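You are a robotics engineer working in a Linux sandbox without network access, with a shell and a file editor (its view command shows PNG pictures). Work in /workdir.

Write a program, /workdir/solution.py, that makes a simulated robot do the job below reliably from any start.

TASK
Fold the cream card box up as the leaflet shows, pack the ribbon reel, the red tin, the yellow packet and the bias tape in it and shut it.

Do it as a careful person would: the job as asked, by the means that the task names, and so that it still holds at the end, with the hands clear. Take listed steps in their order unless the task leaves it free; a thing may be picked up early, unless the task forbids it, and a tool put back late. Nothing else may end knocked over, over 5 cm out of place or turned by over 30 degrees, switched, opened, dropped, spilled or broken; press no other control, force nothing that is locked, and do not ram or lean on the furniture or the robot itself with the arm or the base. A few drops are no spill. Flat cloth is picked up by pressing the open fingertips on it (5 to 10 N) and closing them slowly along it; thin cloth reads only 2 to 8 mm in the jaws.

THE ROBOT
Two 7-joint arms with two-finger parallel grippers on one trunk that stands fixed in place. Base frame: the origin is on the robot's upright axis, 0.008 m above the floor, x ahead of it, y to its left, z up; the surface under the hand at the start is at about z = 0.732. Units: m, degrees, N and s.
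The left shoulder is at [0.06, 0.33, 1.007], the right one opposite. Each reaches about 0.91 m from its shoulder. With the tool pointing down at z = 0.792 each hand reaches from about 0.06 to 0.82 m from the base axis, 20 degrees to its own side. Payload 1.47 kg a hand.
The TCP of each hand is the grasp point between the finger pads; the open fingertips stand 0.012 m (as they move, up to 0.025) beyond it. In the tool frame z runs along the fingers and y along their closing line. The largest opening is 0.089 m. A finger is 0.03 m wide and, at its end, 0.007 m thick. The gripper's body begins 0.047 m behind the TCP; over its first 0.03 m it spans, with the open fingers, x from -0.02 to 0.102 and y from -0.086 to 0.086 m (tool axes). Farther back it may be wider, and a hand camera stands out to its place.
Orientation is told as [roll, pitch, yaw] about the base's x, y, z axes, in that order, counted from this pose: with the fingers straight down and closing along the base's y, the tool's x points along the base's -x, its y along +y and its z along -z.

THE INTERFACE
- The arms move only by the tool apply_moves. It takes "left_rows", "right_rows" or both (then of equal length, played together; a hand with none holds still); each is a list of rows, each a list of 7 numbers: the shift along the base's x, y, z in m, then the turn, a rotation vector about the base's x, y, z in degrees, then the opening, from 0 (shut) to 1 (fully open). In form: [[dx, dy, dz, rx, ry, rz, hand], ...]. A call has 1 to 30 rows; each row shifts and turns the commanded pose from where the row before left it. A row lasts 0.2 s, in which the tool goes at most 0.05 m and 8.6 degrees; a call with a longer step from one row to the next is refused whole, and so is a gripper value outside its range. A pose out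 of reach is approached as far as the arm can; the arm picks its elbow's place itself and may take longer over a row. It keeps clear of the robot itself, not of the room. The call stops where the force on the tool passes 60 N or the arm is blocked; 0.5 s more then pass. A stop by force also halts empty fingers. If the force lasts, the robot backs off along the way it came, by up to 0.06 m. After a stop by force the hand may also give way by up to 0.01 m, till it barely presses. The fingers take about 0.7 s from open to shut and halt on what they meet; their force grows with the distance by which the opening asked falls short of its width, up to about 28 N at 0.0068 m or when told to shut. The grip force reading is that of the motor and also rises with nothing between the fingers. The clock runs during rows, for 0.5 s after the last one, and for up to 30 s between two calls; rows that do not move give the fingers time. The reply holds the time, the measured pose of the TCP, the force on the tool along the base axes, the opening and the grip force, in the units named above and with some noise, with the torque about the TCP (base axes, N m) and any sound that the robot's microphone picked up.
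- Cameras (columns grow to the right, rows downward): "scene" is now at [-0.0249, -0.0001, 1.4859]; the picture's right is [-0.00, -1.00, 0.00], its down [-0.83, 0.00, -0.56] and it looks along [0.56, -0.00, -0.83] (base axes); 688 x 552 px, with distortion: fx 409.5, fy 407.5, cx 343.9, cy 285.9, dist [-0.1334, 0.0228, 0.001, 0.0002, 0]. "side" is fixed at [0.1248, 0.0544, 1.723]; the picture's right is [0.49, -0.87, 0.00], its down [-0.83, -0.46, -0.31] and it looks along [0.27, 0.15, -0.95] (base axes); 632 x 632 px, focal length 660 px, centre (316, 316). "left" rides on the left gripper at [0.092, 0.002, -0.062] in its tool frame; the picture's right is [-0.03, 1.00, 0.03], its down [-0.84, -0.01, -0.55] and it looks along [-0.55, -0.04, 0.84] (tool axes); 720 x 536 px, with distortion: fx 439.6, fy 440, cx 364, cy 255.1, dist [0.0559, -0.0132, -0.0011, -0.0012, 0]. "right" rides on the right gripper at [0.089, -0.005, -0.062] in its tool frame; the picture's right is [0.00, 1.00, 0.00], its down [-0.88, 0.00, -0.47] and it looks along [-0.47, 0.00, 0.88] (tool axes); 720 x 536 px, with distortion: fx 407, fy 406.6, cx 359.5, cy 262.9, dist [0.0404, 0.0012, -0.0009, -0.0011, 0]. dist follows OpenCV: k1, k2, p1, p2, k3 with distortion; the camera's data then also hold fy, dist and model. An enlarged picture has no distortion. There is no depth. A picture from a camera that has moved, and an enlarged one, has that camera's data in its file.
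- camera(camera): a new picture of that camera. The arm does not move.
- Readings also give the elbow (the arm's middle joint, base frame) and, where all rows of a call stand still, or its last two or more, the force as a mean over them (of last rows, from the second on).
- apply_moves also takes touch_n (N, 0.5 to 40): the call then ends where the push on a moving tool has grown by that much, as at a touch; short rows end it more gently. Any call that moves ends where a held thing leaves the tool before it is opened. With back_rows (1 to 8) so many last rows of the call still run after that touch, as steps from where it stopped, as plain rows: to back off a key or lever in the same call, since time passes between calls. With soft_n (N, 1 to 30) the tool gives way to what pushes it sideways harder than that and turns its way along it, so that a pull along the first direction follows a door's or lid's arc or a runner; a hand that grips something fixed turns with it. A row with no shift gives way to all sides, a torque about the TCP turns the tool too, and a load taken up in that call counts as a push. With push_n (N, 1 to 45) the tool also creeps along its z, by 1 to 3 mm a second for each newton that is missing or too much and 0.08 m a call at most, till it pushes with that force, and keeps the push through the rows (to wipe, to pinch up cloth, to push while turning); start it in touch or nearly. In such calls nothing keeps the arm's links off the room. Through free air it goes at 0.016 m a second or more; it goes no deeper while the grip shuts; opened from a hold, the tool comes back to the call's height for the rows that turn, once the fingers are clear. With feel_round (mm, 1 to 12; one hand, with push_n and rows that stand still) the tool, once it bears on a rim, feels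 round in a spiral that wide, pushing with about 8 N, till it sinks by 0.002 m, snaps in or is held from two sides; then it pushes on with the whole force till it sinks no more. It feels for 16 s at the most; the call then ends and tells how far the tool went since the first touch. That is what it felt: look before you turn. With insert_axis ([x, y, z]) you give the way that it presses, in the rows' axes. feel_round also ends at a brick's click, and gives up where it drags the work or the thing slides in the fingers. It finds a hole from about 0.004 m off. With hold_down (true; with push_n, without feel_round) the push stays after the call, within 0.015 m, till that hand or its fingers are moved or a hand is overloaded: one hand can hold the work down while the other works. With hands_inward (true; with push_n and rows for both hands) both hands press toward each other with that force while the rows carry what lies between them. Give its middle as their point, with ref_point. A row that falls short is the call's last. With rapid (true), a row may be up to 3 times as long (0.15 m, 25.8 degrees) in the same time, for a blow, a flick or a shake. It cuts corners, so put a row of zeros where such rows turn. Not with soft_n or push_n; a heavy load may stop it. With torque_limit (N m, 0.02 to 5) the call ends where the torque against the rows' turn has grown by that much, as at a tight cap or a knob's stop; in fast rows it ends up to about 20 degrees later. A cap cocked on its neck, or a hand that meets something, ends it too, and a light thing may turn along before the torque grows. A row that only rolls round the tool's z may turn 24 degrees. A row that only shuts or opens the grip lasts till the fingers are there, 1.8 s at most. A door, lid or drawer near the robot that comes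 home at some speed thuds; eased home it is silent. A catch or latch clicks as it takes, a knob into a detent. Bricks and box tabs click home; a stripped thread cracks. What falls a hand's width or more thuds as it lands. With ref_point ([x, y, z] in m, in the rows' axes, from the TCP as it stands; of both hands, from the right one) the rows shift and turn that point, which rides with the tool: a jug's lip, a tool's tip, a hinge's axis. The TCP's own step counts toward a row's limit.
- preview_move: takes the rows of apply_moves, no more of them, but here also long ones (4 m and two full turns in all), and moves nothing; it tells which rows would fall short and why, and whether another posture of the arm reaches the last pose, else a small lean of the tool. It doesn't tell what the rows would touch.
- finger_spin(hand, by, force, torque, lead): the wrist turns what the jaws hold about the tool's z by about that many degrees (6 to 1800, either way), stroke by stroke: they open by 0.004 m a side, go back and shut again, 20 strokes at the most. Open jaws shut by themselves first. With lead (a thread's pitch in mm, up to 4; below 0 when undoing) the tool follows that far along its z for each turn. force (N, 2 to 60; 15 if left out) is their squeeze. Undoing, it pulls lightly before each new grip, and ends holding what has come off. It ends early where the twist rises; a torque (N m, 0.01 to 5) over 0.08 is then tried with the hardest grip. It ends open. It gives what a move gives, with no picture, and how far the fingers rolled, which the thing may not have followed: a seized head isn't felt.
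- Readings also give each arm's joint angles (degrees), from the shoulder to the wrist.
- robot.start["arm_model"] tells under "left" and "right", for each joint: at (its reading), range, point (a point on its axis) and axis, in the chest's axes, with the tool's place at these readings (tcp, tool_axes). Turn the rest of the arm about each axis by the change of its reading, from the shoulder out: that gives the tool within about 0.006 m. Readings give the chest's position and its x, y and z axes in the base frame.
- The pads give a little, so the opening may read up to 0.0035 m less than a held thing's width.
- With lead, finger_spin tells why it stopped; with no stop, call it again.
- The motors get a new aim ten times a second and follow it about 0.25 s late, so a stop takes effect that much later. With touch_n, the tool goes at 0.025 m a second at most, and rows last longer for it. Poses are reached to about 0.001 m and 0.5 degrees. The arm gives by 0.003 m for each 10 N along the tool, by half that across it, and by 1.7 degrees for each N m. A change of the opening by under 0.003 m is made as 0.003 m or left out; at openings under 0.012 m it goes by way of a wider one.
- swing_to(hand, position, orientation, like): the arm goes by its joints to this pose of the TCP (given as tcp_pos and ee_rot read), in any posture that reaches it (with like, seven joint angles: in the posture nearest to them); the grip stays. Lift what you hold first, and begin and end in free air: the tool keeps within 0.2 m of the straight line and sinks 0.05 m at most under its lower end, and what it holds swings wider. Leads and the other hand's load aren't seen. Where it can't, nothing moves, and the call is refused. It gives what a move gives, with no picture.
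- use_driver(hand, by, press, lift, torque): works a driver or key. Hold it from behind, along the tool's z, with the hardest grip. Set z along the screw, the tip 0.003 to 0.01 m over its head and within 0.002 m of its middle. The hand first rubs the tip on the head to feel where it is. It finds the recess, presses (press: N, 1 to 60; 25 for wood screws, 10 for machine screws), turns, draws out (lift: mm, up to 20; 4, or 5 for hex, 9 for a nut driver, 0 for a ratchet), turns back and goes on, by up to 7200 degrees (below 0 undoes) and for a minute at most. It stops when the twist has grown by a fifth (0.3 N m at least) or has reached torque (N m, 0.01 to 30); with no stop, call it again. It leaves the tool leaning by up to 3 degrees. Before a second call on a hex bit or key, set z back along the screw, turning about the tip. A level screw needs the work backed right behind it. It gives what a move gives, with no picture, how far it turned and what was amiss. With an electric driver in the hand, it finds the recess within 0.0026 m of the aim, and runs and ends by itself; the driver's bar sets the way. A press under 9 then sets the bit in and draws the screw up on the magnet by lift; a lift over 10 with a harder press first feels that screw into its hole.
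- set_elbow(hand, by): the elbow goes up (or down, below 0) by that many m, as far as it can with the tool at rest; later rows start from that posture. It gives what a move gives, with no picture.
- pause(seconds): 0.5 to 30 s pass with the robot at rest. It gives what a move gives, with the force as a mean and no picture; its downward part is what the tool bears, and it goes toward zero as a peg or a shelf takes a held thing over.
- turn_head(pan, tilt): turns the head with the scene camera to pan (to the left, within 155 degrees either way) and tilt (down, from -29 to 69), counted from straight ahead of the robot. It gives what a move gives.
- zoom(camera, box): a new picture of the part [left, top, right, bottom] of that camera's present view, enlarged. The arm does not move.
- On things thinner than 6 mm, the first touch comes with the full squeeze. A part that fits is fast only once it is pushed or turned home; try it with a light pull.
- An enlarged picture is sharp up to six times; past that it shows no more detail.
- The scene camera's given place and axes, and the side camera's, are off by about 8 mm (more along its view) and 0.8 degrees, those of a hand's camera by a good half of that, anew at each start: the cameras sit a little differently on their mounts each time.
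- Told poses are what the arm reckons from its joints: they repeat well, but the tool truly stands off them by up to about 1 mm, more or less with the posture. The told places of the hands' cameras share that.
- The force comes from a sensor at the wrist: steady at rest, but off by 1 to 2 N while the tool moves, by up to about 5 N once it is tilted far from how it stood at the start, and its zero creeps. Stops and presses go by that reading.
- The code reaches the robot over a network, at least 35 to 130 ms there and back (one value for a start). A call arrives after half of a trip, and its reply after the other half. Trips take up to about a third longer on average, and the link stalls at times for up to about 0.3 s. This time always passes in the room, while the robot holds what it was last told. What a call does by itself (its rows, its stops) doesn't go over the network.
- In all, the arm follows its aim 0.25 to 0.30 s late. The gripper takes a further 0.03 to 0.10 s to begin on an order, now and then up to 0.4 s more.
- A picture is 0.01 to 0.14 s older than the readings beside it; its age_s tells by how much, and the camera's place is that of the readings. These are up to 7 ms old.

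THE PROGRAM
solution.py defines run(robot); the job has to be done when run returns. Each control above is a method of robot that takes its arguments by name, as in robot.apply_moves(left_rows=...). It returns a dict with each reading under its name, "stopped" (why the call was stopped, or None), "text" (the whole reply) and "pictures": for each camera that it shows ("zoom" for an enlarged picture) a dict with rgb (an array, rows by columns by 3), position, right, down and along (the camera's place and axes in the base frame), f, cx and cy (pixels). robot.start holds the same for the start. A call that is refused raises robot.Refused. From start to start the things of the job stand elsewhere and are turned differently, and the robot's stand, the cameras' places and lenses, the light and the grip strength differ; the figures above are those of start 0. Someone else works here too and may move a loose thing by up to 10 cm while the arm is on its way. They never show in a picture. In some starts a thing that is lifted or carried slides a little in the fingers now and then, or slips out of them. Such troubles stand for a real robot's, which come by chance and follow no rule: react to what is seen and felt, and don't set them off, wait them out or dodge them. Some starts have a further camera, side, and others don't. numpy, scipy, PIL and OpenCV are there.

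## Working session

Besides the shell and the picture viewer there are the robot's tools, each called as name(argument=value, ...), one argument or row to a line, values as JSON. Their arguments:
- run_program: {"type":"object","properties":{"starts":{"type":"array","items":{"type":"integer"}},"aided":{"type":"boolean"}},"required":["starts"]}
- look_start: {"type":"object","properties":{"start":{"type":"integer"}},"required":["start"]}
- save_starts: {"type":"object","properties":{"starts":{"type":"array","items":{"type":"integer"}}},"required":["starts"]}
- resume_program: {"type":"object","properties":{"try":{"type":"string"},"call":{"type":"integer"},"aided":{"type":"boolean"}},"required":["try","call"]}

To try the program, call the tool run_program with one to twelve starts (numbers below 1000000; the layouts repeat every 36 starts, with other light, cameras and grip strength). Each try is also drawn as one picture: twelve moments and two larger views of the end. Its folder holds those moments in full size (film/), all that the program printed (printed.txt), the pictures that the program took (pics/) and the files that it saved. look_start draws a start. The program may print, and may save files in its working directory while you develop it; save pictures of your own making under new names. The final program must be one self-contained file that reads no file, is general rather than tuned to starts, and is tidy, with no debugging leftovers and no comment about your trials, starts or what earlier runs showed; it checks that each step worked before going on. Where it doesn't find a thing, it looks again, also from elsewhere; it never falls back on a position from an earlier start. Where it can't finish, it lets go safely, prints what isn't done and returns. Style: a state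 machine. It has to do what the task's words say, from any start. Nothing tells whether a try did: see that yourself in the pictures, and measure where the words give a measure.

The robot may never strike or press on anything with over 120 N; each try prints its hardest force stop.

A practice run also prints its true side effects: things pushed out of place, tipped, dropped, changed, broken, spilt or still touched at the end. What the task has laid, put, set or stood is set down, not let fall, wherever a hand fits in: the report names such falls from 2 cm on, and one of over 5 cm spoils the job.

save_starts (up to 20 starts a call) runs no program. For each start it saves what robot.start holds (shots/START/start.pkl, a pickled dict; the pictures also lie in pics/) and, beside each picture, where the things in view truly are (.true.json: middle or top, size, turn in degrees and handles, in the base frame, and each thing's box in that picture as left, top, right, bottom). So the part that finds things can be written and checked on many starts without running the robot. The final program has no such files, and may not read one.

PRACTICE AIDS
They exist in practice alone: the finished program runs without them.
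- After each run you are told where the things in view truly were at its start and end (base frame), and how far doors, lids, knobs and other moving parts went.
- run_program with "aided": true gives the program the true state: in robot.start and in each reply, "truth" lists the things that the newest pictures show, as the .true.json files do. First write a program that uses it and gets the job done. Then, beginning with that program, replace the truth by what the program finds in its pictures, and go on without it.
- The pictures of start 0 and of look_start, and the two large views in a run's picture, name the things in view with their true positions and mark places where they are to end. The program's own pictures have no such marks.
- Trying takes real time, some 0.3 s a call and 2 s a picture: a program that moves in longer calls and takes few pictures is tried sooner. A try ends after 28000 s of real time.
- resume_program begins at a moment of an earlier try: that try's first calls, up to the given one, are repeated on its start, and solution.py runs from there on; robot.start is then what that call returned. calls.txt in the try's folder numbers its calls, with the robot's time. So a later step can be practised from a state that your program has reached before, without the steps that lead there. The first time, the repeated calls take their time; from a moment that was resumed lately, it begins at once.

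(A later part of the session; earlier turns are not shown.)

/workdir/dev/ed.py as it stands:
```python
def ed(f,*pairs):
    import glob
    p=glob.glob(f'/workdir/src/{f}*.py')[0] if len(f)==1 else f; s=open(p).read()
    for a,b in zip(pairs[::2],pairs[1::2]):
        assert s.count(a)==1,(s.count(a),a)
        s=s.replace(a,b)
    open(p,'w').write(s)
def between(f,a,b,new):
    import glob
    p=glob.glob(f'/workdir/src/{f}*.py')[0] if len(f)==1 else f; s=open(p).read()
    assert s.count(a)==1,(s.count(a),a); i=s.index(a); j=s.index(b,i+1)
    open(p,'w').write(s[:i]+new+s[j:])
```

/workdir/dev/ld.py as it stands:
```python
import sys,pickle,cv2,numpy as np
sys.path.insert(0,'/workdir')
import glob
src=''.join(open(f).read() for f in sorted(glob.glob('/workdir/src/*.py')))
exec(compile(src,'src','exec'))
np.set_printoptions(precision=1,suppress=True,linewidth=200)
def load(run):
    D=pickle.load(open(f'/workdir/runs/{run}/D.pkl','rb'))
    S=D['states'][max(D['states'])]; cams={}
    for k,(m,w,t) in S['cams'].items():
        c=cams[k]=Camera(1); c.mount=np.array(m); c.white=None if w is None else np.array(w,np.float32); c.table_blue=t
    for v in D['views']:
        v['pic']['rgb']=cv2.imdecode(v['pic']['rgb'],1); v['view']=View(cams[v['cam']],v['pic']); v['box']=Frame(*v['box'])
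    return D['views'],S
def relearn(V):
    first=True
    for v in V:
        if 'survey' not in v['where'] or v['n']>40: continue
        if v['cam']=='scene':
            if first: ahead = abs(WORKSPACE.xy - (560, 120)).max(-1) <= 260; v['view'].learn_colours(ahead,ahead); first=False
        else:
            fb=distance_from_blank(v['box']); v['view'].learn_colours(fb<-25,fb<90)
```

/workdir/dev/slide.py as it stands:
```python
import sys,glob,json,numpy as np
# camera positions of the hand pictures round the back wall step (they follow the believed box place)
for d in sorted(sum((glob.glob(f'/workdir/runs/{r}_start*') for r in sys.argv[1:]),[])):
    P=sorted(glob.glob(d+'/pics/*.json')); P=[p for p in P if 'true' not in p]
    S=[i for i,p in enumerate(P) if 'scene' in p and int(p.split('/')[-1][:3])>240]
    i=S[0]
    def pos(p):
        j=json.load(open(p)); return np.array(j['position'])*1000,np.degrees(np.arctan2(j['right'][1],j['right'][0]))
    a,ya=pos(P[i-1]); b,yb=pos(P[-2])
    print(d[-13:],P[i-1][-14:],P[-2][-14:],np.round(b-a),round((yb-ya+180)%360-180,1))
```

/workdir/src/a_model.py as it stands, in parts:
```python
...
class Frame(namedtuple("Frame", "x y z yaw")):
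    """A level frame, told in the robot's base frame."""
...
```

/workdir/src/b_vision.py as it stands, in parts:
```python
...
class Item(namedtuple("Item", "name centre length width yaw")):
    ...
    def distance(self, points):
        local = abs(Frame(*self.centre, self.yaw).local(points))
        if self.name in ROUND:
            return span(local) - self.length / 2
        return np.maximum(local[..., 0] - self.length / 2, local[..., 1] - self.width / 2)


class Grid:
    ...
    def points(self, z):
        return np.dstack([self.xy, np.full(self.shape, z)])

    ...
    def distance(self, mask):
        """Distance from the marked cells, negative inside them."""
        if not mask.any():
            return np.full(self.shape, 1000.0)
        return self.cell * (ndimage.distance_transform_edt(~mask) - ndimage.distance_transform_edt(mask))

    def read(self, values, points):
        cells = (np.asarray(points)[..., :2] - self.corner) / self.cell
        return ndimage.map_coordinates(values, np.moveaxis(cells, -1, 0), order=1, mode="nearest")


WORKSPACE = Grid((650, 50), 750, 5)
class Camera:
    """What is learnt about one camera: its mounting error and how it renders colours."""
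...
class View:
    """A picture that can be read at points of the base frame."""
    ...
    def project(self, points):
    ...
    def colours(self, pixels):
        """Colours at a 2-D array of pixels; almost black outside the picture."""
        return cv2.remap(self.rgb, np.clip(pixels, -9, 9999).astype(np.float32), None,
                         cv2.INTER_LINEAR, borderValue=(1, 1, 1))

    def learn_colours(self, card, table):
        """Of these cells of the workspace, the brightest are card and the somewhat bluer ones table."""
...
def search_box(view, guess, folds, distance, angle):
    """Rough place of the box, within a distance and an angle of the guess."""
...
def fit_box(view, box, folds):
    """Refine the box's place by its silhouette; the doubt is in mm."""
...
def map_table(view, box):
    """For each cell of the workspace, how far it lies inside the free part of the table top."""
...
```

View /workdir/m.png

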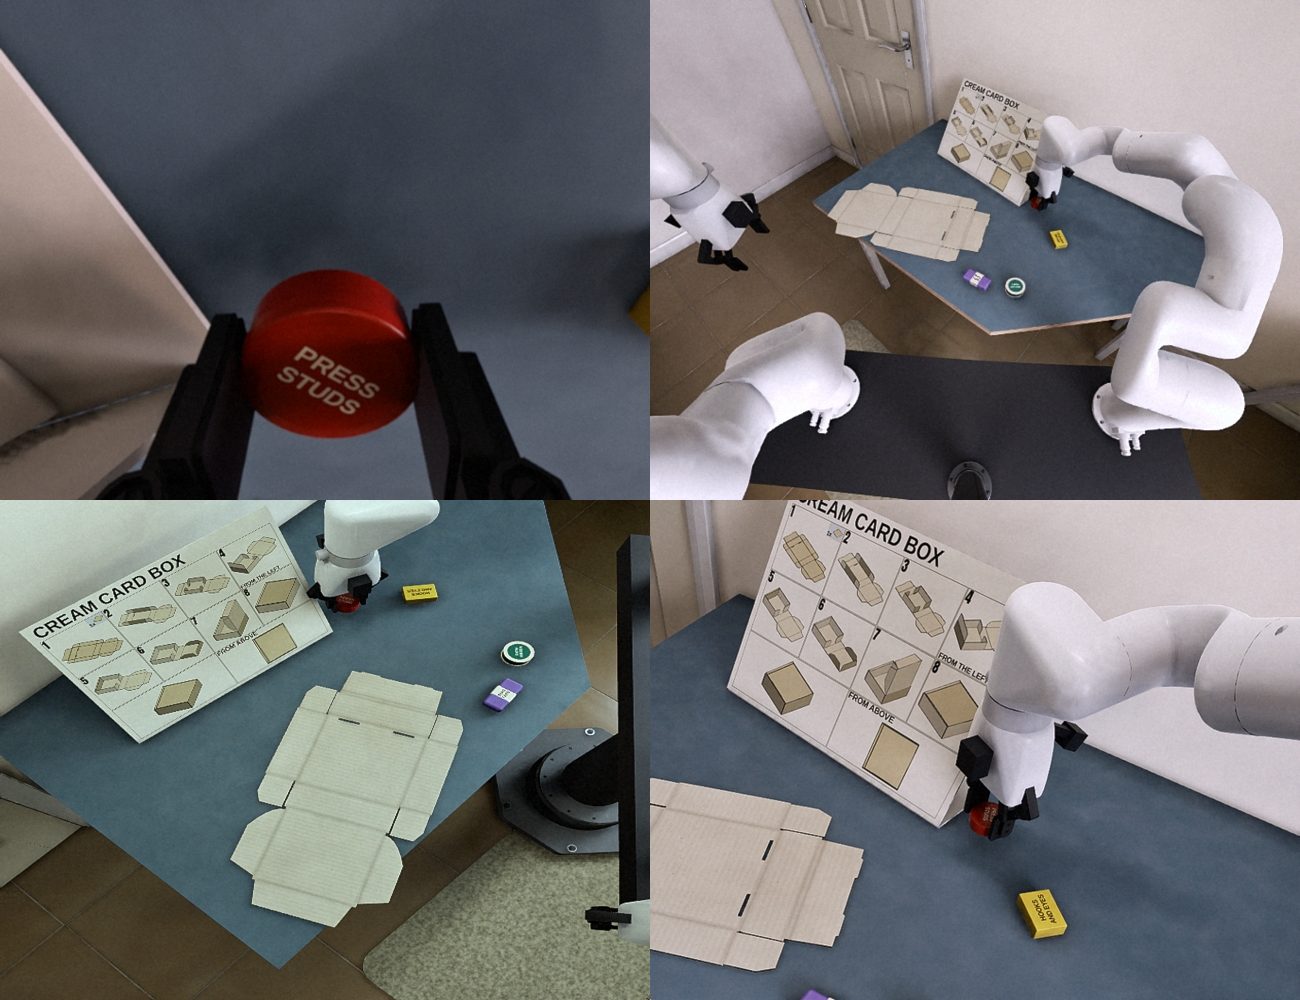

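```bash
cd /workdir && grep -v "^  File\|^    " runs/139_start1079/log.txt | sed -n 20,70p | cut -c1-280
```

```text
  # sight_box 603.7,187.4,748.5,-12.5 n136 share 0.79 doubt 1.1 err(1.2,0.9,0.5)
  # sight_box 608.7,191.2,748.5,-11.3 n239 share 0.93 doubt 0.9 err(-3.0,-3.8,-0.7)
  # calibrate 605.90,188.41,748.54,-11.35,0.96
  # calibrate 605.93,188.37,748.54,-11.33,0.80
  # calibrate 605.79,188.40,748.54,-11.39,0.35
  # calibrate 605.79,188.40,748.54,-11.39,0.35
  # calibrate 605.79,188.40,748.54,-11.39,0.35
== place_blank call 16 t 38.4
  # choose_place 540,120,749,-5
  # choose_place 530,-50,749,0
17 _move:1767  l(-147.2,169.8,259.1) w88.7 F(0.2,0.0,0.2) box(-0.7,-0.5,-0.6,0.0)
18 stand_aside:691 swing_to
  # choose_grasp 300,0,45,69
19 _move:1767  r(3.8,-277.6,117.3) w88.7 F(-0.1,-0.0,-0.1)
20 _move:1767  r(4.0,-277.0,107.3) w88.7 F(-0.2,-0.2,-0.3)
21 view_from:850 camera
  # items  tin(3,-281|49x49 e0)
  # choose_grasp 300,0,49,73
22 _move:1767  r(3.2,-279.4,111.8) w72.7 F(0.0,-0.5,-0.3)
23 _move:1767  r(3.5,-279.9,68.8) w72.7 F(0.3,-0.0,0.1)
24 home_in:1516 camera
  # items  tin(3,-281|48x48 e1)
  # choose_grasp 300,0,48,72
25 _move:1767  r(3.0,-279.7,33.2) w72.7 F(-0.2,-0.1,-0.4)
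26 _move:1767  r(3.5,-279.5,8.8) w72.7 F(0.5,-0.2,-0.2)
27 _move:1767  r(3.4,-279.7,3.5) w47.5 F(0.2,-0.3,-0.0) g5.3
28 _move:1767  r(3.4,-279.7,3.5) w47.5 F(0.2,-0.2,0.3) g5.2
29 _move:1767  r(3.3,-279.7,3.6) w47.5 F(0.3,-0.3,0.2) g18.9
  # choose_parking 675,-170,749
30 _move:1767  r(138.9,-336.0,36.7) w47.5 F(-0.7,0.8,0.8) g18.6
   base [ 675.5 -168.4  808.2] facing -60 elbow [ 312.9 -364.  1159.9] F [-0.5  0.9  0.8] T [0.03, -0.11, 0.07] [-15.7, 51.5, 43.9, 81.4, -38.1, 62.2, 95.0]
31 _move:1767  r(138.9,-336.6,32.5) w47.5 F(0.2,-0.6,-0.8) g18.7 !touch
   base [ 675.4 -168.9  804. ] facing -60 elbow [ 314.1 -363.1 1158. ] F [ 0.1 -0.6 -0.8] T [0.09, 0.01, 0.0] [-15.5, 51.8, 43.4, 81.5, -38.0, 61.7, 94.9]
32 _move:1771 camera
33 _move:1771 camera
34 _move:1771 camera
35 _move:1771 zoom
36 _move:1771 pause l(-374.9,211.9,259.4) w88.7 F(0.2,0.1,0.0) r(138.6,-335.7,33.5) w47.5 F(0.4,-0.3,-0.6) g18.7
Traceback (most recent call last):
RuntimeError: stop
END Sr=0 Sl=0 EFr=0 EFl=0 EBr=0 EBl=0 F=0 T=-0 I=-0 B=-0 L=0 Wr=0 Wl=0 Fl=0
```

```bash
cd /workdir && python3 - <<'E'
import pickle
D=pickle.load(open('runs/139_start1079/D.pkl','rb'))
for v in D['views']:
    t=v['truth'].get('leaflet')
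    print(v['n'],v['cam'],t and {k:t[k] for k in t if k in('centre','yaw','tilt','size')})
E
sed -n 1,316p src/b_vision.py | grep -n "def \|^class \|^[A-Z_]* =" ; sed -n '/^def distance_from_blank/,$p' src/b_vision.py; ls dev; ls shots | wc -l
```

```text
3 scene None
4 scene None
12 right None
14 left None
16 left None
21 right {'centre': [0.9, -0.018, 0.881], 'size': [0.42, 0.193, 0.265], 'yaw': -133.0, 'tilt': 0}
24 right {'centre': [0.9, -0.018, 0.881], 'size': [0.42, 0.193, 0.265], 'yaw': -133.0, 'tilt': 0}
32 right {'centre': [0.904, -0.02, 0.881], 'size': [0.42, 0.193, 0.265], 'yaw': -132.0, 'tilt': 0}
33 scene {'centre': [0.904, -0.02, 0.881], 'size': [0.42, 0.193, 0.265], 'yaw': -132.0, 'tilt': 0}
34 side {'centre': [0.904, -0.02, 0.881], 'size': [0.42, 0.193, 0.265], 'yaw': -132.0, 'tilt': 0}
35 scene {'centre': [0.904, -0.02, 0.881], 'size': [0.42, 0.193, 0.265], 'yaw': -132.0, 'tilt': 0}
7:ROUND = (REEL, TIN)
8:USUAL_SIZE = {REEL: (51, 51), TIN: (45, 45), PACKET: (57, 37), TAPE: (69, 34)}
9:PRINT_GAP = {REEL: 4, TIN: 12, PACKET: 12, TAPE: 40}
10:ITEM_HEIGHT = 18.0
11:REEL_LABEL = 0.75
14:class Item(namedtuple("Item", "name centre length width yaw")):
16:    def whole(self):
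20:    def distance(self, points):
27:class Grid:
30:    def __init__(self, centre, radius, cell):
35:    def points(self, z):
38:    def fill(self, polygons):
45:    def hull(self, mask):
48:    def distance(self, mask):
54:    def read(self, values, points):
59:WORKSPACE = Grid((650, 50), 750, 5)
62:class Camera:
65:    def __init__(self, slack):
72:class View:
75:    def __init__(self, camera, picture):
81:    def eye(self):
84:    def project(self, points):
98:    def shows(self, centre, radius):
102:    def colours(self, pixels):
107:    def learn_colours(self, card, table):
118:    def tints(self, pixels):
123:    def card_and_table(self, pixels):
129:    def likeness(self, name, pixels):
139:    def faces(self, box, folds):
149:    def silhouette(self, box, folds):
165:    def match(self, box, folds, reach):
193:class Match(namedtuple("Match", "view points normals found share")):
194:    def misfit(self, box):
200:def search_box(view, guess, folds, distance, angle):
219:def fit_box(view, box, folds):
221:    def misfit(step):
233:def sight_box(view, guess, folds, distance, angle):
241:def measure_fold(view, box, folds, name):
253:def calibrate(matches, box):
257:    def misfit(values):
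267:def find_item(view, name, z, grid, allowed):
296:def distance_from_blank(box):
300:def map_table(view, box):
def distance_from_blank(box):
    return WORKSPACE.distance(WORKSPACE.fill([box.point(folded_outline(name, {})) for name in PANELS]))


def map_table(view, box):
    """For each cell of the workspace, how far it lies inside the free part of the table top."""
    pixels = view.project(WORKSPACE.points(box.z))
    card, table = view.card_and_table(pixels)
    light, red, blue = view.tints(pixels)
    from_blank = distance_from_blank(box)
    beside = table & (from_blank > 10) & (from_blank < 40)
    if not beside.any():
        raise Setback("no table shows round the blank")
    table &= np.hypot(red - np.median(red[beside]), blue - np.median(blue[beside])) < 0.13
    table &= light < 1.5 * np.median(light[beside])
    labels, _ = ndimage.label(ndimage.binary_opening(table | (from_blank < 10), iterations=2))
    top = WORKSPACE.fill([WORKSPACE.hull((labels == labels.flat[from_blank.argmin()]) & table)])
    leaflet = ndimage.binary_closing(card & (from_blank > 12), iterations=2)
    leaflet = ndimage.binary_propagation(ndimage.binary_erosion(leaflet, iterations=9),
                                         mask=ndimage.binary_opening(leaflet, iterations=2))
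    return WORKSPACE.distance(~top | leaflet)
c2.py
clear.py
e1.py
e10.py
e11.py
e12.py
e13.py
e14.py
e15.py
e16.py
e17.py
e18.py
e19.py
e2.py
e20.py
e21.py
e22.py
e23.py
e24.py
e25.py
e26.py
e27.py
e28.py
e3.py
e4.py
e5.py
e6.py
e7.py
e8.py
e9.py
ed.py
ends.py
fing.py
fitk.py
front.py
geo.py
ld.py
leaf.py
lib0.py
misplace.py
peek.py
r2.py
rect.py
setb.py
show.py
showi.py
slide.py
snap.py
t1.py
tcal.py
tcol.py
tfold.py
thold.py
tint.py
tint2.py
titems.py
tlid.py
tloc.py
tloc2.py
tmap.py
top.py
tplan.py
tpry.py
trace.py
tv.py
80
```

```bash
cd /workdir && cp bak/final_v3.py solution.py && cat dev/tplan.py dev/tmap.py; ls shots | tr '\n' ' '; ls shots/0 shots/0/pics; for s in 1074 1077 1078 1081; do echo $s; ls runs/138_start$s/pics | grep png | sed 's/.png//;s/_right/r/;s/_left/l/' | tr '\n' ' '; echo; done; python3 dev/slide.py 138 2>&1 | tail -13
```

```text
exec(open('dev/tmap.py').read().split("if __name__==")[0])
exec(open('src/c_arms.py').read()+open('src/d_plan.py').read())
tiles=[]
for s,pic,T,st in cases():
    tb=truebox(T); v=View(Camera(1),pic); box=search_box(v,Frame(520,100,TABLE_Z,0),{},350,180); box,_,_=fit_box([v],box,{})
    v.camera.mount[:3]=v.axes@(np.array(tb)-box)[:3]; box=tb; room=map_table(v,box); t0=time.time()
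    items={t['name']:Item(t['name'],np.array([*(1000*np.array(t['centre'][:2])),box.z]),1000*t['size'][0],1000*t['size'][1],t['yaw']) for t in T if t['name'] in(REEL,TIN,PACKET,TAPE)}
    A=choose_place(TRAY_STAGE,box,room,items.values()); B=choose_place(LID_STAGE,A,room,items.values())
    clear=lambda p:np.minimum(clearance(TRAY_STAGE,box,A,p),clearance(LID_STAGE,A,B,p))
    im=np.clip(v.colours(v.project(WORKSPACE.points(box.z)))-10,0,255).astype(np.uint8)
    px=lambda p:np.round((np.array(p)[...,:2]-WORKSPACE.corner)/5).astype(np.int32)[...,::-1]
    o=''
    for n,it in list(items.items()):
        oth=[i for i in items.values() if i.name!=n]; g=choose_grasp(it,oth,room,lambda p:p[:,0]*0+99)
        if g.pitch or g.width>it.width or g.opening-g.width<23: o+=' [%s p%.0f gap%.0f %s]'%(n,g.pitch,(g.opening-g.width)/2,'long'*int(g.width>it.width))
        if clear(it.centre)<it.length/2+8:
            p=choose_parking(it,oth,room,clear(WORKSPACE.xy)); items[n]=it._replace(centre=p); o+=' P'
            cv2.line(im,px(it.centre).tolist(),px(p).tolist(),(255,255,0)); cv2.circle(im,px(p).tolist(),6,(255,255,0))
    for F,c,N in((A,(255,0,0),list(PANELS)),(B,(0,0,255),['floor','back','lid','flap',('wing',1),('wing',-1)])):
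        m=WORKSPACE.fill([F.point(folded_outline(n,{})) for n in N]); im[m^ndimage.binary_erosion(m)]=c
    f=lambda F:'%.0f,%.0f,%.0f'%(F.x,F.y,F.yaw)
    print(s,f(box),'=' if A==box else f(A),'=' if A==B else f(B),o)
    im=np.ascontiguousarray(im[40:230,20:280][::-1,::-1]); cv2.putText(im,str(s),(2,14),0,.5,(0,255,0)); tiles.append(im)
print(time.time()-t0)
cv2.imwrite('m.png',np.vstack([np.hstack(tiles[i:i+6]) for i in range(0,36,6)])[...,::-1])
exec(open('dev/ld.py').read()); import json
def truebox(T):
    t=[t for t in T if t['name']=='cream card box'][0]; c=1000*np.array(t['centre']); return Frame(c[0],c[1],c[2]-1.5,t['yaw'])
import glob
def cases():
    for s in range(36):
        st=pickle.load(open(f'shots/{s}/start.pkl','rb')); T=json.load(open(glob.glob(f'shots/{s}/pics/*scene.true.json')[0])); T=T if isinstance(T,list) else T['things']
        if s in (9,12,17,13,21,27,33,4,10,16):
            D=pickle.load(open(f'runs/054_start{s}/D.pkl','rb')); yield s,D['scene'],D['truth'],st
        else: yield s,st['pictures']['scene'],T,st
if __name__=='__main__':
  tiles=[]
  for s,pic,T,st in cases():
    tb=truebox(T); v=View(Camera(1),pic); box=search_box(v,Frame(520,100,TABLE_Z,0),{},350,180); room=map_table(v,box)
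    g=Grid((550,0),500,2); allowed=WORKSPACE.read(room,g.xy)>-5; o=[]
    for n in(REEL,TIN,PACKET,TAPE):
        t=[t for t in T if t['name']==n]; it=find_item(v,n,box.z,g,allowed)
        o.append(('hid' if it is None else 'GHOST') if not t else 'NONE' if it is None else '%.0f'%span(it.centre-1000*np.array(t[0]['centre'])))
    print(s,st['head pan, tilt'],(np.array(box)-tb).round(),*o)
    im=np.clip(v.colours(v.project(WORKSPACE.points(box.z)))-10,0,255).astype(np.uint8); im[abs(room)<6]=(255,0,0)
    im=np.ascontiguousarray(im[40:230,20:280][::-1,::-1]); cv2.putText(im,str(s),(2,14),0,.5,(0,255,0)); tiles.append(im)
  cv2.imwrite('m.png',np.vstack([np.hstack(tiles[i:i+6]) for i in range(0,36,6)])[...,::-1])
0 1 10 100 101 102 103 104 105 106 107 108 109 11 110 111 112 113 114 115 116 117 118 119 12 120 121 122 123 124 125 126 127 128 129 13 130 131 132 133 134 135 136 137 138 139 14 15 16 17 18 19 2 20 21 22 23 24 25 26 27 28 29 3 30 31 32 33 34 35 36 37 38 39 4 5 6 7 8 9 shots/0:
pics
start.pkl

shots/0/pics:
000_left.json
000_left.png
000_left.true.json
000_right.json
000_right.png
000_right.true.json
000_scene.json
000_scene.png
000_scene.true.json
000_side.json
000_side.png
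000_side.true.json
1074
000l 000r 000_scene 000_side 004_scene 005_zoom 015r 018l 021l 027r 030r 039_scene 044r 047r 060l 079l 084l 093l 114l 132l 144l 154l 160r 170r 181r 192r 227r 235r 238l 246l 262l 279l 282l 290l 305r 330_scene 332r 335r 338r 347r 350r 354r 363r 366r 369r 379r 382r 385r 394r 397r 401r 410r 412r 433r 
1077
000l 000r 000_scene 000_side 004_scene 005_zoom 017r 020l 024l 030r 034r 045_scene 050r 053r 067r 071r 085r 088r 101l 117l 120l 128l 146l 164l 174l 185l 191r 198r 209r 220r 251r 259r 261l 267l 284l 301l 304l 311l 326r 352_scene 354r 357r 360r 369r 372r 376r 385r 388r 391r 402r 405r 408r 417r 419r 442r 
1078
000l 000r 000_scene 000_side 004_scene 005_zoom 016r 019l 023l 027l 035l 057l 079l 090l 101l 106r 115r 126r 136r 169r 177r 179l 187l 203l 222l 225l 233l 248r 273_scene 275r 278r 281r 291r 294r 297r 306_scene 309r 312r 315r 326r 329r 332r 341r 344r 348r 357r 359r 382r 
1081
000l 000r 000_scene 000_side 004_scene 005_zoom 015r 019l 022l 028r 031r 046r 049r 062l 078l 082l 090l 108l 126l 137l 146_scene 148l 156l 167l 173r 180r 191r 201r 232r 240r 242l 249l 266l 282l 285l 292l 307r 333_scene 335r 338r 341r 350r 353r 357r 366r 369r 372r 382r 385r 388r 397r 399r 422r 
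138_start1072 296_right.json 389_right.json [ 1.  2. -1.] 0.5
138_start1073 295_right.json 388_right.json [ 1.  1. -0.] 0.2
138_start1074 305_right.json 412_right.json [ 4.  4. -0.] 0.3
138_start1075 267_right.json 364_right.json [2. 2. 0.] 0.2
138_start1076 279_right.json 392_right.json [-1. -2.  0.] 0.1
138_start1077 326_right.json 419_right.json [ 5.  3. -0.] 0.5
138_start1078 248_right.json 359_right.json [ 8.  6. -0.] 0.3
Traceback (most recent call last):
  File "/workdir/dev/slide.py", line 6, in <module>
    i=S[0]
      ~^^^
IndexError: list index out of range
```

```bash
cd /workdir && sed -n 1,138p src/b_vision.py; cat dev/ends.py
```

```text
# ---------------------------------------------------------------- vision

TABLE_Z, TABLE_BLUE = 732.0, 0.3
REEL, TIN, PACKET, TAPE = "ribbon reel", "red tin", "yellow packet", "bias tape"
ROUND = (REEL, TIN)
USUAL_SIZE = {REEL: (51, 51), TIN: (45, 45), PACKET: (57, 37), TAPE: (69, 34)}
PRINT_GAP = {REEL: 4, TIN: 12, PACKET: 12, TAPE: 40}
ITEM_HEIGHT = 18.0
REEL_LABEL = 0.75


class Item(namedtuple("Item", "name centre length width yaw")):
    @property
    def whole(self):
        """Whether the size seen is that of the whole item."""
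        return np.allclose((self.length, self.width), USUAL_SIZE[self.name], rtol=0.1, atol=7)

    def distance(self, points):
        local = abs(Frame(*self.centre, self.yaw).local(points))
        if self.name in ROUND:
            return span(local) - self.length / 2
        return np.maximum(local[..., 0] - self.length / 2, local[..., 1] - self.width / 2)


class Grid:
    """A level raster: rows run along the base's x, columns along its y."""

    def __init__(self, centre, radius, cell):
        self.corner, self.cell = np.asarray(centre[:2], float) - radius, cell
        self.shape = (int(2 * radius / cell) + 1,) * 2
        self.xy = self.corner + cell * np.moveaxis(np.indices(self.shape), 0, -1)

    def points(self, z):
        return np.dstack([self.xy, np.full(self.shape, z)])

    def fill(self, polygons):
        mask = np.zeros(self.shape, np.uint8)
        for polygon in polygons:
            cells = (polygon[:, :2] - self.corner) / self.cell
            cv2.fillPoly(mask, [np.round(cells[:, ::-1]).astype(np.int32)], 1)
        return mask > 0

    def hull(self, mask):
        return cv2.convexHull(self.xy[mask].astype(np.float32))[:, 0]

    def distance(self, mask):
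        """Distance from the marked cells, negative inside them."""
        if not mask.any():
            return np.full(self.shape, 1000.0)
        return self.cell * (ndimage.distance_transform_edt(~mask) - ndimage.distance_transform_edt(mask))

    def read(self, values, points):
        cells = (np.asarray(points)[..., :2] - self.corner) / self.cell
        return ndimage.map_coordinates(values, np.moveaxis(cells, -1, 0), order=1, mode="nearest")


WORKSPACE = Grid((650, 50), 750, 5)


class Camera:
    """What is learnt about one camera: its mounting error and how it renders colours."""

    def __init__(self, slack):
        self.slack = slack * np.array([8, 8, 8, 0.8, 0.8, 0.8])
        self.mount = np.zeros(6)
        self.white = None
        self.table_blue = None


class View:
    """A picture that can be read at points of the base frame."""

    def __init__(self, camera, picture):
        self.camera, self.picture = camera, picture
        self.rgb = cv2.GaussianBlur(picture["rgb"].astype(np.float32), (0, 0), 0.8) + 10
        self.axes = np.array([picture["right"], picture["down"], picture["along"]], float)

    @property
    def eye(self):
        return 1000 * np.asarray(self.picture["position"]) + self.camera.mount[:3] @ self.axes

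    def project(self, points):
        picture = self.picture
        rays = (points - self.eye) @ (turn(self.camera.mount[3:], 1) @ self.axes).T
        x, y = np.moveaxis(rays[..., :2] / np.maximum(rays[..., 2:], 1), -1, 0)
        if picture.get("dist") is not None:
            k1, k2, p1, p2, k3 = picture["dist"]
            x, y = np.clip(x, -3, 3), np.clip(y, -3, 3)
            r2 = np.minimum(x * x + y * y, 2)
            k = 1 + k1 * r2 + k2 * r2 ** 2 + k3 * r2 ** 3
            x, y = (x * k + 2 * p1 * x * y + p2 * (r2 + 2 * x * x),
                    y * k + 2 * p2 * x * y + p1 * (r2 + 2 * y * y))
        return np.stack([picture["f"] * x + picture["cx"],
                         picture.get("fy", picture["f"]) * y + picture["cy"]], -1)

    def shows(self, centre, radius):
        pixels = self.project(np.array([centre + radius * heading(a) for a in range(0, 360, 30)]))
        return (pixels > 0).all() and (pixels < self.rgb.shape[1::-1]).all()

    def colours(self, pixels):
        """Colours at a 2-D array of pixels; almost black outside the picture."""
        return cv2.remap(self.rgb, np.clip(pixels, -9, 9999).astype(np.float32), None,
                         cv2.INTER_LINEAR, borderValue=(1, 1, 1))

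    def learn_colours(self, card, table):
        """Of these cells of the workspace, the brightest are card and the somewhat bluer ones table."""
        rgb = self.colours(self.project(WORKSPACE.points(TABLE_Z)))
        card, table = (rgb[cells & (rgb.max(-1) > 50)] for cells in (card, table))
        if len(card) < 200:
            raise Setback("the blank is not in view")
        white = np.median(card[card[:, 0] >= np.percentile(card[:, 0], 80)], axis=0)
        blue = np.log(table[:, 2] / table[:, 0] * white[0] / white[2])
        self.camera.white = white
        self.camera.table_blue = np.percentile(np.r_[TABLE_BLUE, blue[abs(blue - TABLE_BLUE) < 0.18]], 70)

    def tints(self, pixels):
        """Brightness, and red and blue against green, all relative to the card."""
        rgb = self.colours(pixels) / self.camera.white
        return rgb.mean(-1), np.log(rgb[..., 0] / rgb[..., 1]), np.log(rgb[..., 2] / rgb[..., 1])

    def card_and_table(self, pixels):
        light, red, blue = self.tints(pixels)
        glare = light * self.camera.white.mean() > 240
        table = (blue - red > 0.45 * self.camera.table_blue) & (light > 0.13) & ~glare
        return ~table & (light > 0.4) & (blue - red > -0.3) & (abs(red) < 0.2), table

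    def likeness(self, name, pixels):
        """How strongly an item's colour shows; card and table score about nought."""
        light, red, blue = self.tints(pixels)
        return (light > 0.12) * np.clip({
            REEL: -red - np.maximum(blue, 0.3 * red),
            TIN: red - 0.5 * abs(blue),
            PACKET: -blue - abs(red),
            TAPE: np.minimum(2 * red + blue, 3 * (blue - red)),
        }[name], 0, 0.9)

import sys,glob,json,numpy as np,cv2
from PIL import Image,ImageDraw
# ends.py RUN: for each try, last look into the open box, last hand look at the shut box
T=[]
for d in sorted(glob.glob(f'/workdir/runs/{sys.argv[1]}_*')):
    P=sorted(glob.glob(d+'/pics/*_right.png'))
    t=Image.new('RGB',(480,180))
    t.paste(Image.open(P[-3]).resize((240,179)),(0,0)); t.paste(Image.open(P[-1]).resize((240,179)),(240,0))
    ImageDraw.Draw(t).text((3,3),d.split('start')[-1],fill=(255,0,0)); T.append(t)
M=Image.new('RGB',(480*3,180*((len(T)+2)//3)))
for i,t in enumerate(T): M.paste(t,(480*(i%3),180*(i//3)))
M.save('/workdir/m.png')
```

```bash
cd /workdir && python3 dev/ends.py 138 && cp m.png m2.png && python3 - <<'E'
from PIL import Image, ImageDraw
R={1074:['004_scene','030_right','039_scene','047_right'],1077:['004_scene','034_right','045_scene','053_right'],1078:['273_scene','297_right','306_scene','309_right']}
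M=Image.new('RGB',(1280,240*3))
for i,(s,N) in enumerate(R.items()):
    for k,n in enumerate(N):
        im=Image.open(f'/workdir/runs/138_start{s}/pics/{n}.png')
        if 'scene' in n: im=im.crop((200,150,560,420))
        im=im.resize((320,240)); ImageDraw.Draw(im).text((3,3),f'{s} {n}',fill=(255,0,0)); M.paste(im,(320*k,240*i))
M.save('/workdir/m.png')
E
```

```text
(no output)
```

View /workdir/m.png

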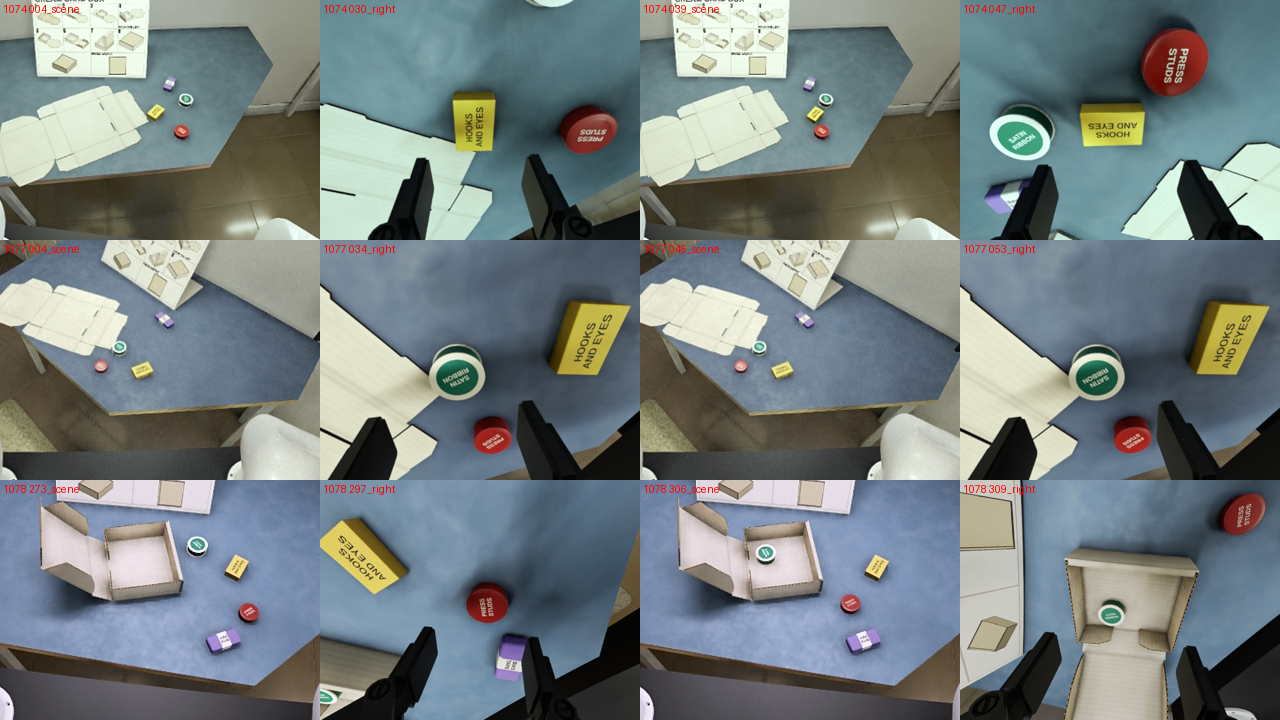

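View /workdir/m2.png

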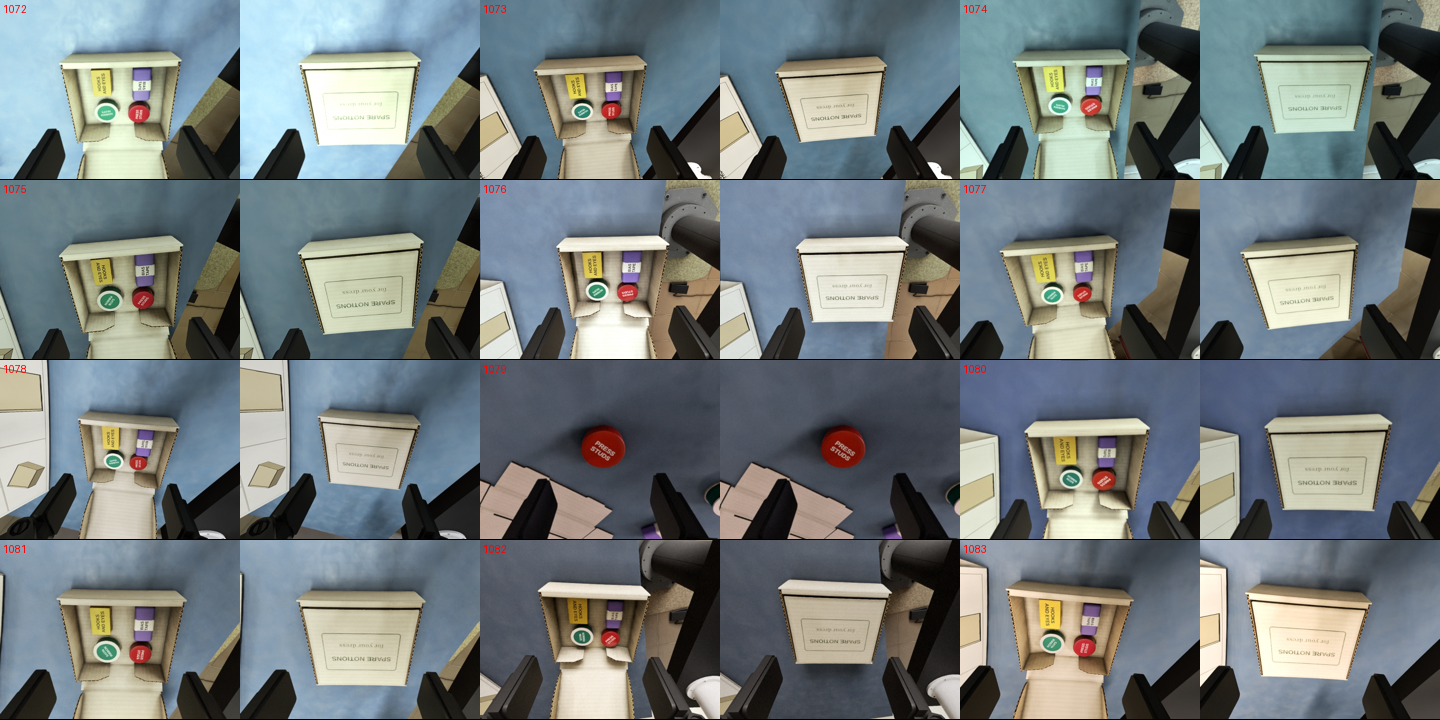

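```bash
cd /workdir && cat dev/ld.py; cat runs/138_start1079/pics/004_scene.json; echo; python3 - <<'E'
import json,glob
def leaf(s):
    for f in sorted(glob.glob(f'/workdir/shots/{s}/pics/*.true.json')):
        T=json.load(open(f)); T=T if isinstance(T,list) else T['things']
        for t in T:
            if t['name']=='leaflet': return t['centre'],t['yaw'],t['size']
for s in (35,107,0,36,108,1,37,109,2,38,110): print(s,s%36,leaf(s))
E
ls -d runs/*_start10[0-9][0-9] | wc -l; nproc
```

```text
import sys,pickle,cv2,numpy as np
sys.path.insert(0,'/workdir')
import glob
src=''.join(open(f).read() for f in sorted(glob.glob('/workdir/src/*.py')))
exec(compile(src,'src','exec'))
np.set_printoptions(precision=1,suppress=True,linewidth=200)
def load(run):
    D=pickle.load(open(f'/workdir/runs/{run}/D.pkl','rb'))
    S=D['states'][max(D['states'])]; cams={}
    for k,(m,w,t) in S['cams'].items():
        c=cams[k]=Camera(1); c.mount=np.array(m); c.white=None if w is None else np.array(w,np.float32); c.table_blue=t
    for v in D['views']:
        v['pic']['rgb']=cv2.imdecode(v['pic']['rgb'],1); v['view']=View(cams[v['cam']],v['pic']); v['box']=Frame(*v['box'])
    return D['views'],S
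def relearn(V):
    first=True
    for v in V:
        if 'survey' not in v['where'] or v['n']>40: continue
        if v['cam']=='scene':
            if first: ahead = abs(WORKSPACE.xy - (560, 120)).max(-1) <= 260; v['view'].learn_colours(ahead,ahead); first=False
        else:
            fb=distance_from_blank(v['box']); v['view'].learn_colours(fb<-25,fb<90)
{"position": [-0.024, 0.0059, 1.4872], "right": [0.0758, -0.9971, 0.0], "down": [-0.8157, -0.062, -0.5751], "along": [0.5734, 0.0436, -0.8181], "f": 318.4, "cx": 337.5, "cy": 279.8, "fy": 320.3, "dist": [-0.1314, 0.0503, -0.001, -0.0008, 0], "model": "radial", "age_s": 0.05}
35 35 None
107 35 None
0 0 None
36 0 None
108 0 None
1 1 None
37 1 None
109 1 ([0.788, 0.12, 0.867], -108.0, [0.42, 0.193, 0.265])
2 2 None
38 2 None
110 2 None
107
2
```

```bash
cd /workdir && cat > dev/mkmaps.py <<'E'
exec(open('dev/ld.py').read()); import json
from PIL import Image
out={}
for s in range(1000,1084):
    d=sorted(glob.glob(f'runs/*_start{s}'))[0]
    f=sorted(glob.glob(d+'/pics/*_scene.png'))[1]
    pic=json.load(open(f[:-3]+'json')); pic['rgb']=np.array(Image.open(f).convert('RGB'))
    v=View(Camera(1),pic); ahead=abs(WORKSPACE.xy-(560,120)).max(-1)<=260; v.learn_colours(ahead,ahead)
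    box=search_box(v,Frame(520,100,739,0),{},350,180); box=fit_box(v,box,{}).box
    out[s]=dict(pic=pic,box=tuple(box))
pickle.dump(out,open('dev/maps.pkl','wb'))
E
time python3 dev/mkmaps.py
python3 - <<'E'
exec(open('/workdir/dev/ed.py').read())
ed('b','''    """For each cell of the workspace, how far it lies inside the free part of the table top."""''',
'''    """For each cell of the workspace, how far it lies inside the free table top, and how far from the leaflet."""''',
'''    return WORKSPACE.distance(~top | leaflet)''',
'''    return WORKSPACE.distance(~top | leaflet), WORKSPACE.distance(ndimage.binary_opening(leaflet & top, iterations=3))''')
E
cat > dev/tleaf.py <<'E'
exec(open('dev/ld.py').read())
M=pickle.load(open('dev/maps.pkl','rb')); tiles=[]
for s in range(int(sys.argv[1]),int(sys.argv[1])+36):
    m=M[s]; v=View(Camera(1),m['pic']); ahead=abs(WORKSPACE.xy-(560,120)).max(-1)<=260; v.learn_colours(ahead,ahead); box=Frame(*m['box'])
    room,leaf=map_table(v,box)
    im=np.clip(v.colours(v.project(WORKSPACE.points(box.z)))-10,0,255).astype(np.uint8); im[abs(room)<6]=(0,255,0); im[abs(leaf)<6]=(255,0,0)
    im=np.ascontiguousarray(im[50:220,20:260][::-1,::-1]); cv2.putText(im,str(s),(2,164),0,.5,(255,255,0)); tiles.append(im)
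cv2.imwrite('m.png',np.vstack([np.hstack(tiles[i:i+6]) for i in range(0,36,6)])[...,::-1])
E
python3 dev/tleaf.py 1048
```

```text
real	0m25.312s
user	0m25.036s
sys	0m0.172s
```

View /workdir/m.png

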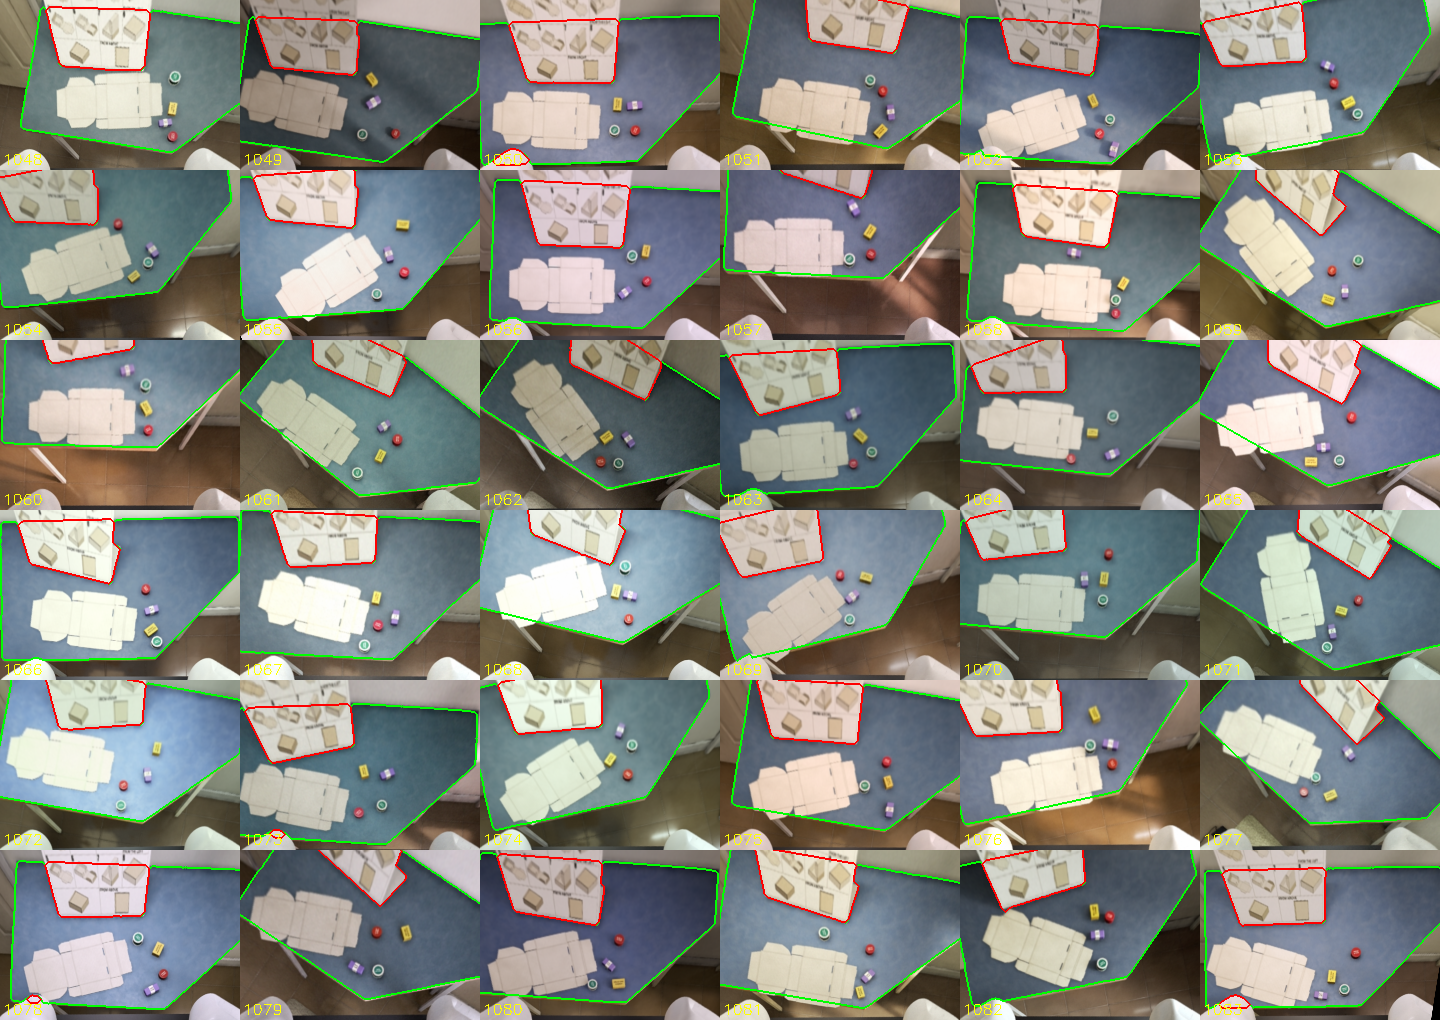

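```bash
cd /workdir && cat > dev/leafmove.py <<'E'
# leafmove.py GLOB: how far the leaflet's print moved between the first and the last overview (pixels, 90th percentile)
exec(open('dev/ld.py').read()); import json
from PIL import Image
o=[]
for d in sorted(glob.glob('runs/'+sys.argv[1])):
    F=sorted(glob.glob(d+'/pics/*_scene.png'))
    if len(F)<3: continue
    pic=json.load(open(F[1][:-3]+'json')); pic['rgb']=np.array(Image.open(F[1]).convert('RGB'))
    F=[f for f in F if np.allclose(json.load(open(f[:-3]+'json'))['along'],pic['along'],atol=.003)]
    v=View(Camera(1),pic); ahead=abs(WORKSPACE.xy-(560,120)).max(-1)<=260; v.learn_colours(ahead,ahead)
    box=search_box(v,Frame(520,100,739,0),{},350,180); room,leaf=map_table(v,box)
    P=v.project(WORKSPACE.points(box.z))[(leaf<-10)&(WORKSPACE.xy[...,0]>450)]
    m=np.zeros(pic['rgb'].shape[:2],np.uint8); cv2.fillConvexPoly(m,cv2.convexHull(P.astype(np.int32)),255)
    a,b=[cv2.imread(f,0) for f in (F[1],F[-1])]; b=np.clip(b*(a[m>0].mean()/b[m>0].mean()),0,255).astype(np.uint8)
    p=cv2.goodFeaturesToTrack(a,40,.05,5,mask=m); q,ok,_=cv2.calcOpticalFlowPyrLK(a,b,p,None,winSize=(15,15),maxLevel=2)
    o.append('%s:%.1f'%(d.split('start')[-1],np.percentile(np.linalg.norm(q-p,axis=-1)[ok>0],90)*1100/pic['f']))
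print(' '.join(o))
E
ls -d runs/*_start10[0-9][0-9] | sed 's/runs.//;s/_start.*//' | uniq -c | tr '\n' ' '; echo; python3 dev/leafmove.py '*_start10[0-9][0-9]'
```

```text
     12 115      12 116      12 117       1 119       1 120      12 121       2 122       1 123       1 124       1 125       1 126       1 127       1 128       1 129       1 130       1 131       1 132       1 133       1 134       6 135      12 136      12 137      12 138       1 139 
1000:128.4 1001:0.4 1002:0.2 1003:0.3 1004:0.1 1005:0.4 1006:0.2 1007:0.2 1008:0.1 1009:0.2 1010:0.1 1011:0.2 1012:30.0 1013:0.3 1014:0.7 1015:0.2 1016:0.2 1017:0.1 1018:0.1 1019:0.4 1020:0.2 1021:0.1 1022:0.2 1023:0.3 1024:0.3 1025:0.2 1026:0.3 1027:0.2 1028:340.8 1029:0.3 1030:0.2 1031:0.5 1032:0.1 1033:0.2 1034:0.1 1035:0.1 1031:0.3 1036:92.6 1037:0.4 1038:0.1 1039:0.2 1040:0.3 1041:0.1 1042:0.3 1043:0.2 1044:0.1 1045:0.3 1046:0.4 1047:0.3 1036:93.3 1045:0.3 1006:0.3 1016:0.1 1031:0.3 1036:89.1 1040:0.3 1045:0.3 1048:18.8 1049:0.3 1050:0.3 1051:0.3 1052:0.2 1053:0.2 1054:0.3 1055:0.2 1056:0.2 1057:0.2 1058:0.1 1059:0.1 1060:0.1 1061:0.2 1062:0.2 1063:0.2 1064:614.6 1065:0.1 1066:0.2 1067:0.3 1068:0.1 1069:0.2 1070:0.1 1071:0.1 1072:30.2 1073:0.5 1074:0.1 1075:0.2 1076:0.2 1077:0.2 1078:0.1 1079:8.8 1080:0.1 1081:0.2 1082:0.1 1083:0.3 1079:8.0
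```

```bash
cd /workdir && sed -i 's/ok>0\],90)/ok>0],60)/' dev/leafmove.py && for g in 115_start1000 '*_start1012' '*_start1028' 121_start1036 '*_start1048' '*_start1064' '*_start1072' '138_start1079'; do python3 dev/leafmove.py "$g"; done | tr '\n' ' '; python3 - <<'E'
from PIL import Image, ImageDraw
import glob
M=Image.new('RGB',(1200,600))
for i,d in enumerate(['136_start1048','137_start1064','138_start1072']):
    F=sorted(glob.glob(f'/workdir/runs/{d}/pics/*_scene.png'))
    for k,f in enumerate((F[1],F[-1])):
        im=Image.open(f).crop((120,80,520,380)); ImageDraw.Draw(im).text((3,3),d[-4:]+' '+f[-13:],fill=(255,0,0)); M.paste(im,(400*i,300*k))
M.save('/workdir/m.png')
E
```

```text
1000:0.1 1012:0.1 1028:0.2 1036:0.3 1048:0.1 1064:0.1 1072:0.0 1079:7.0 
```

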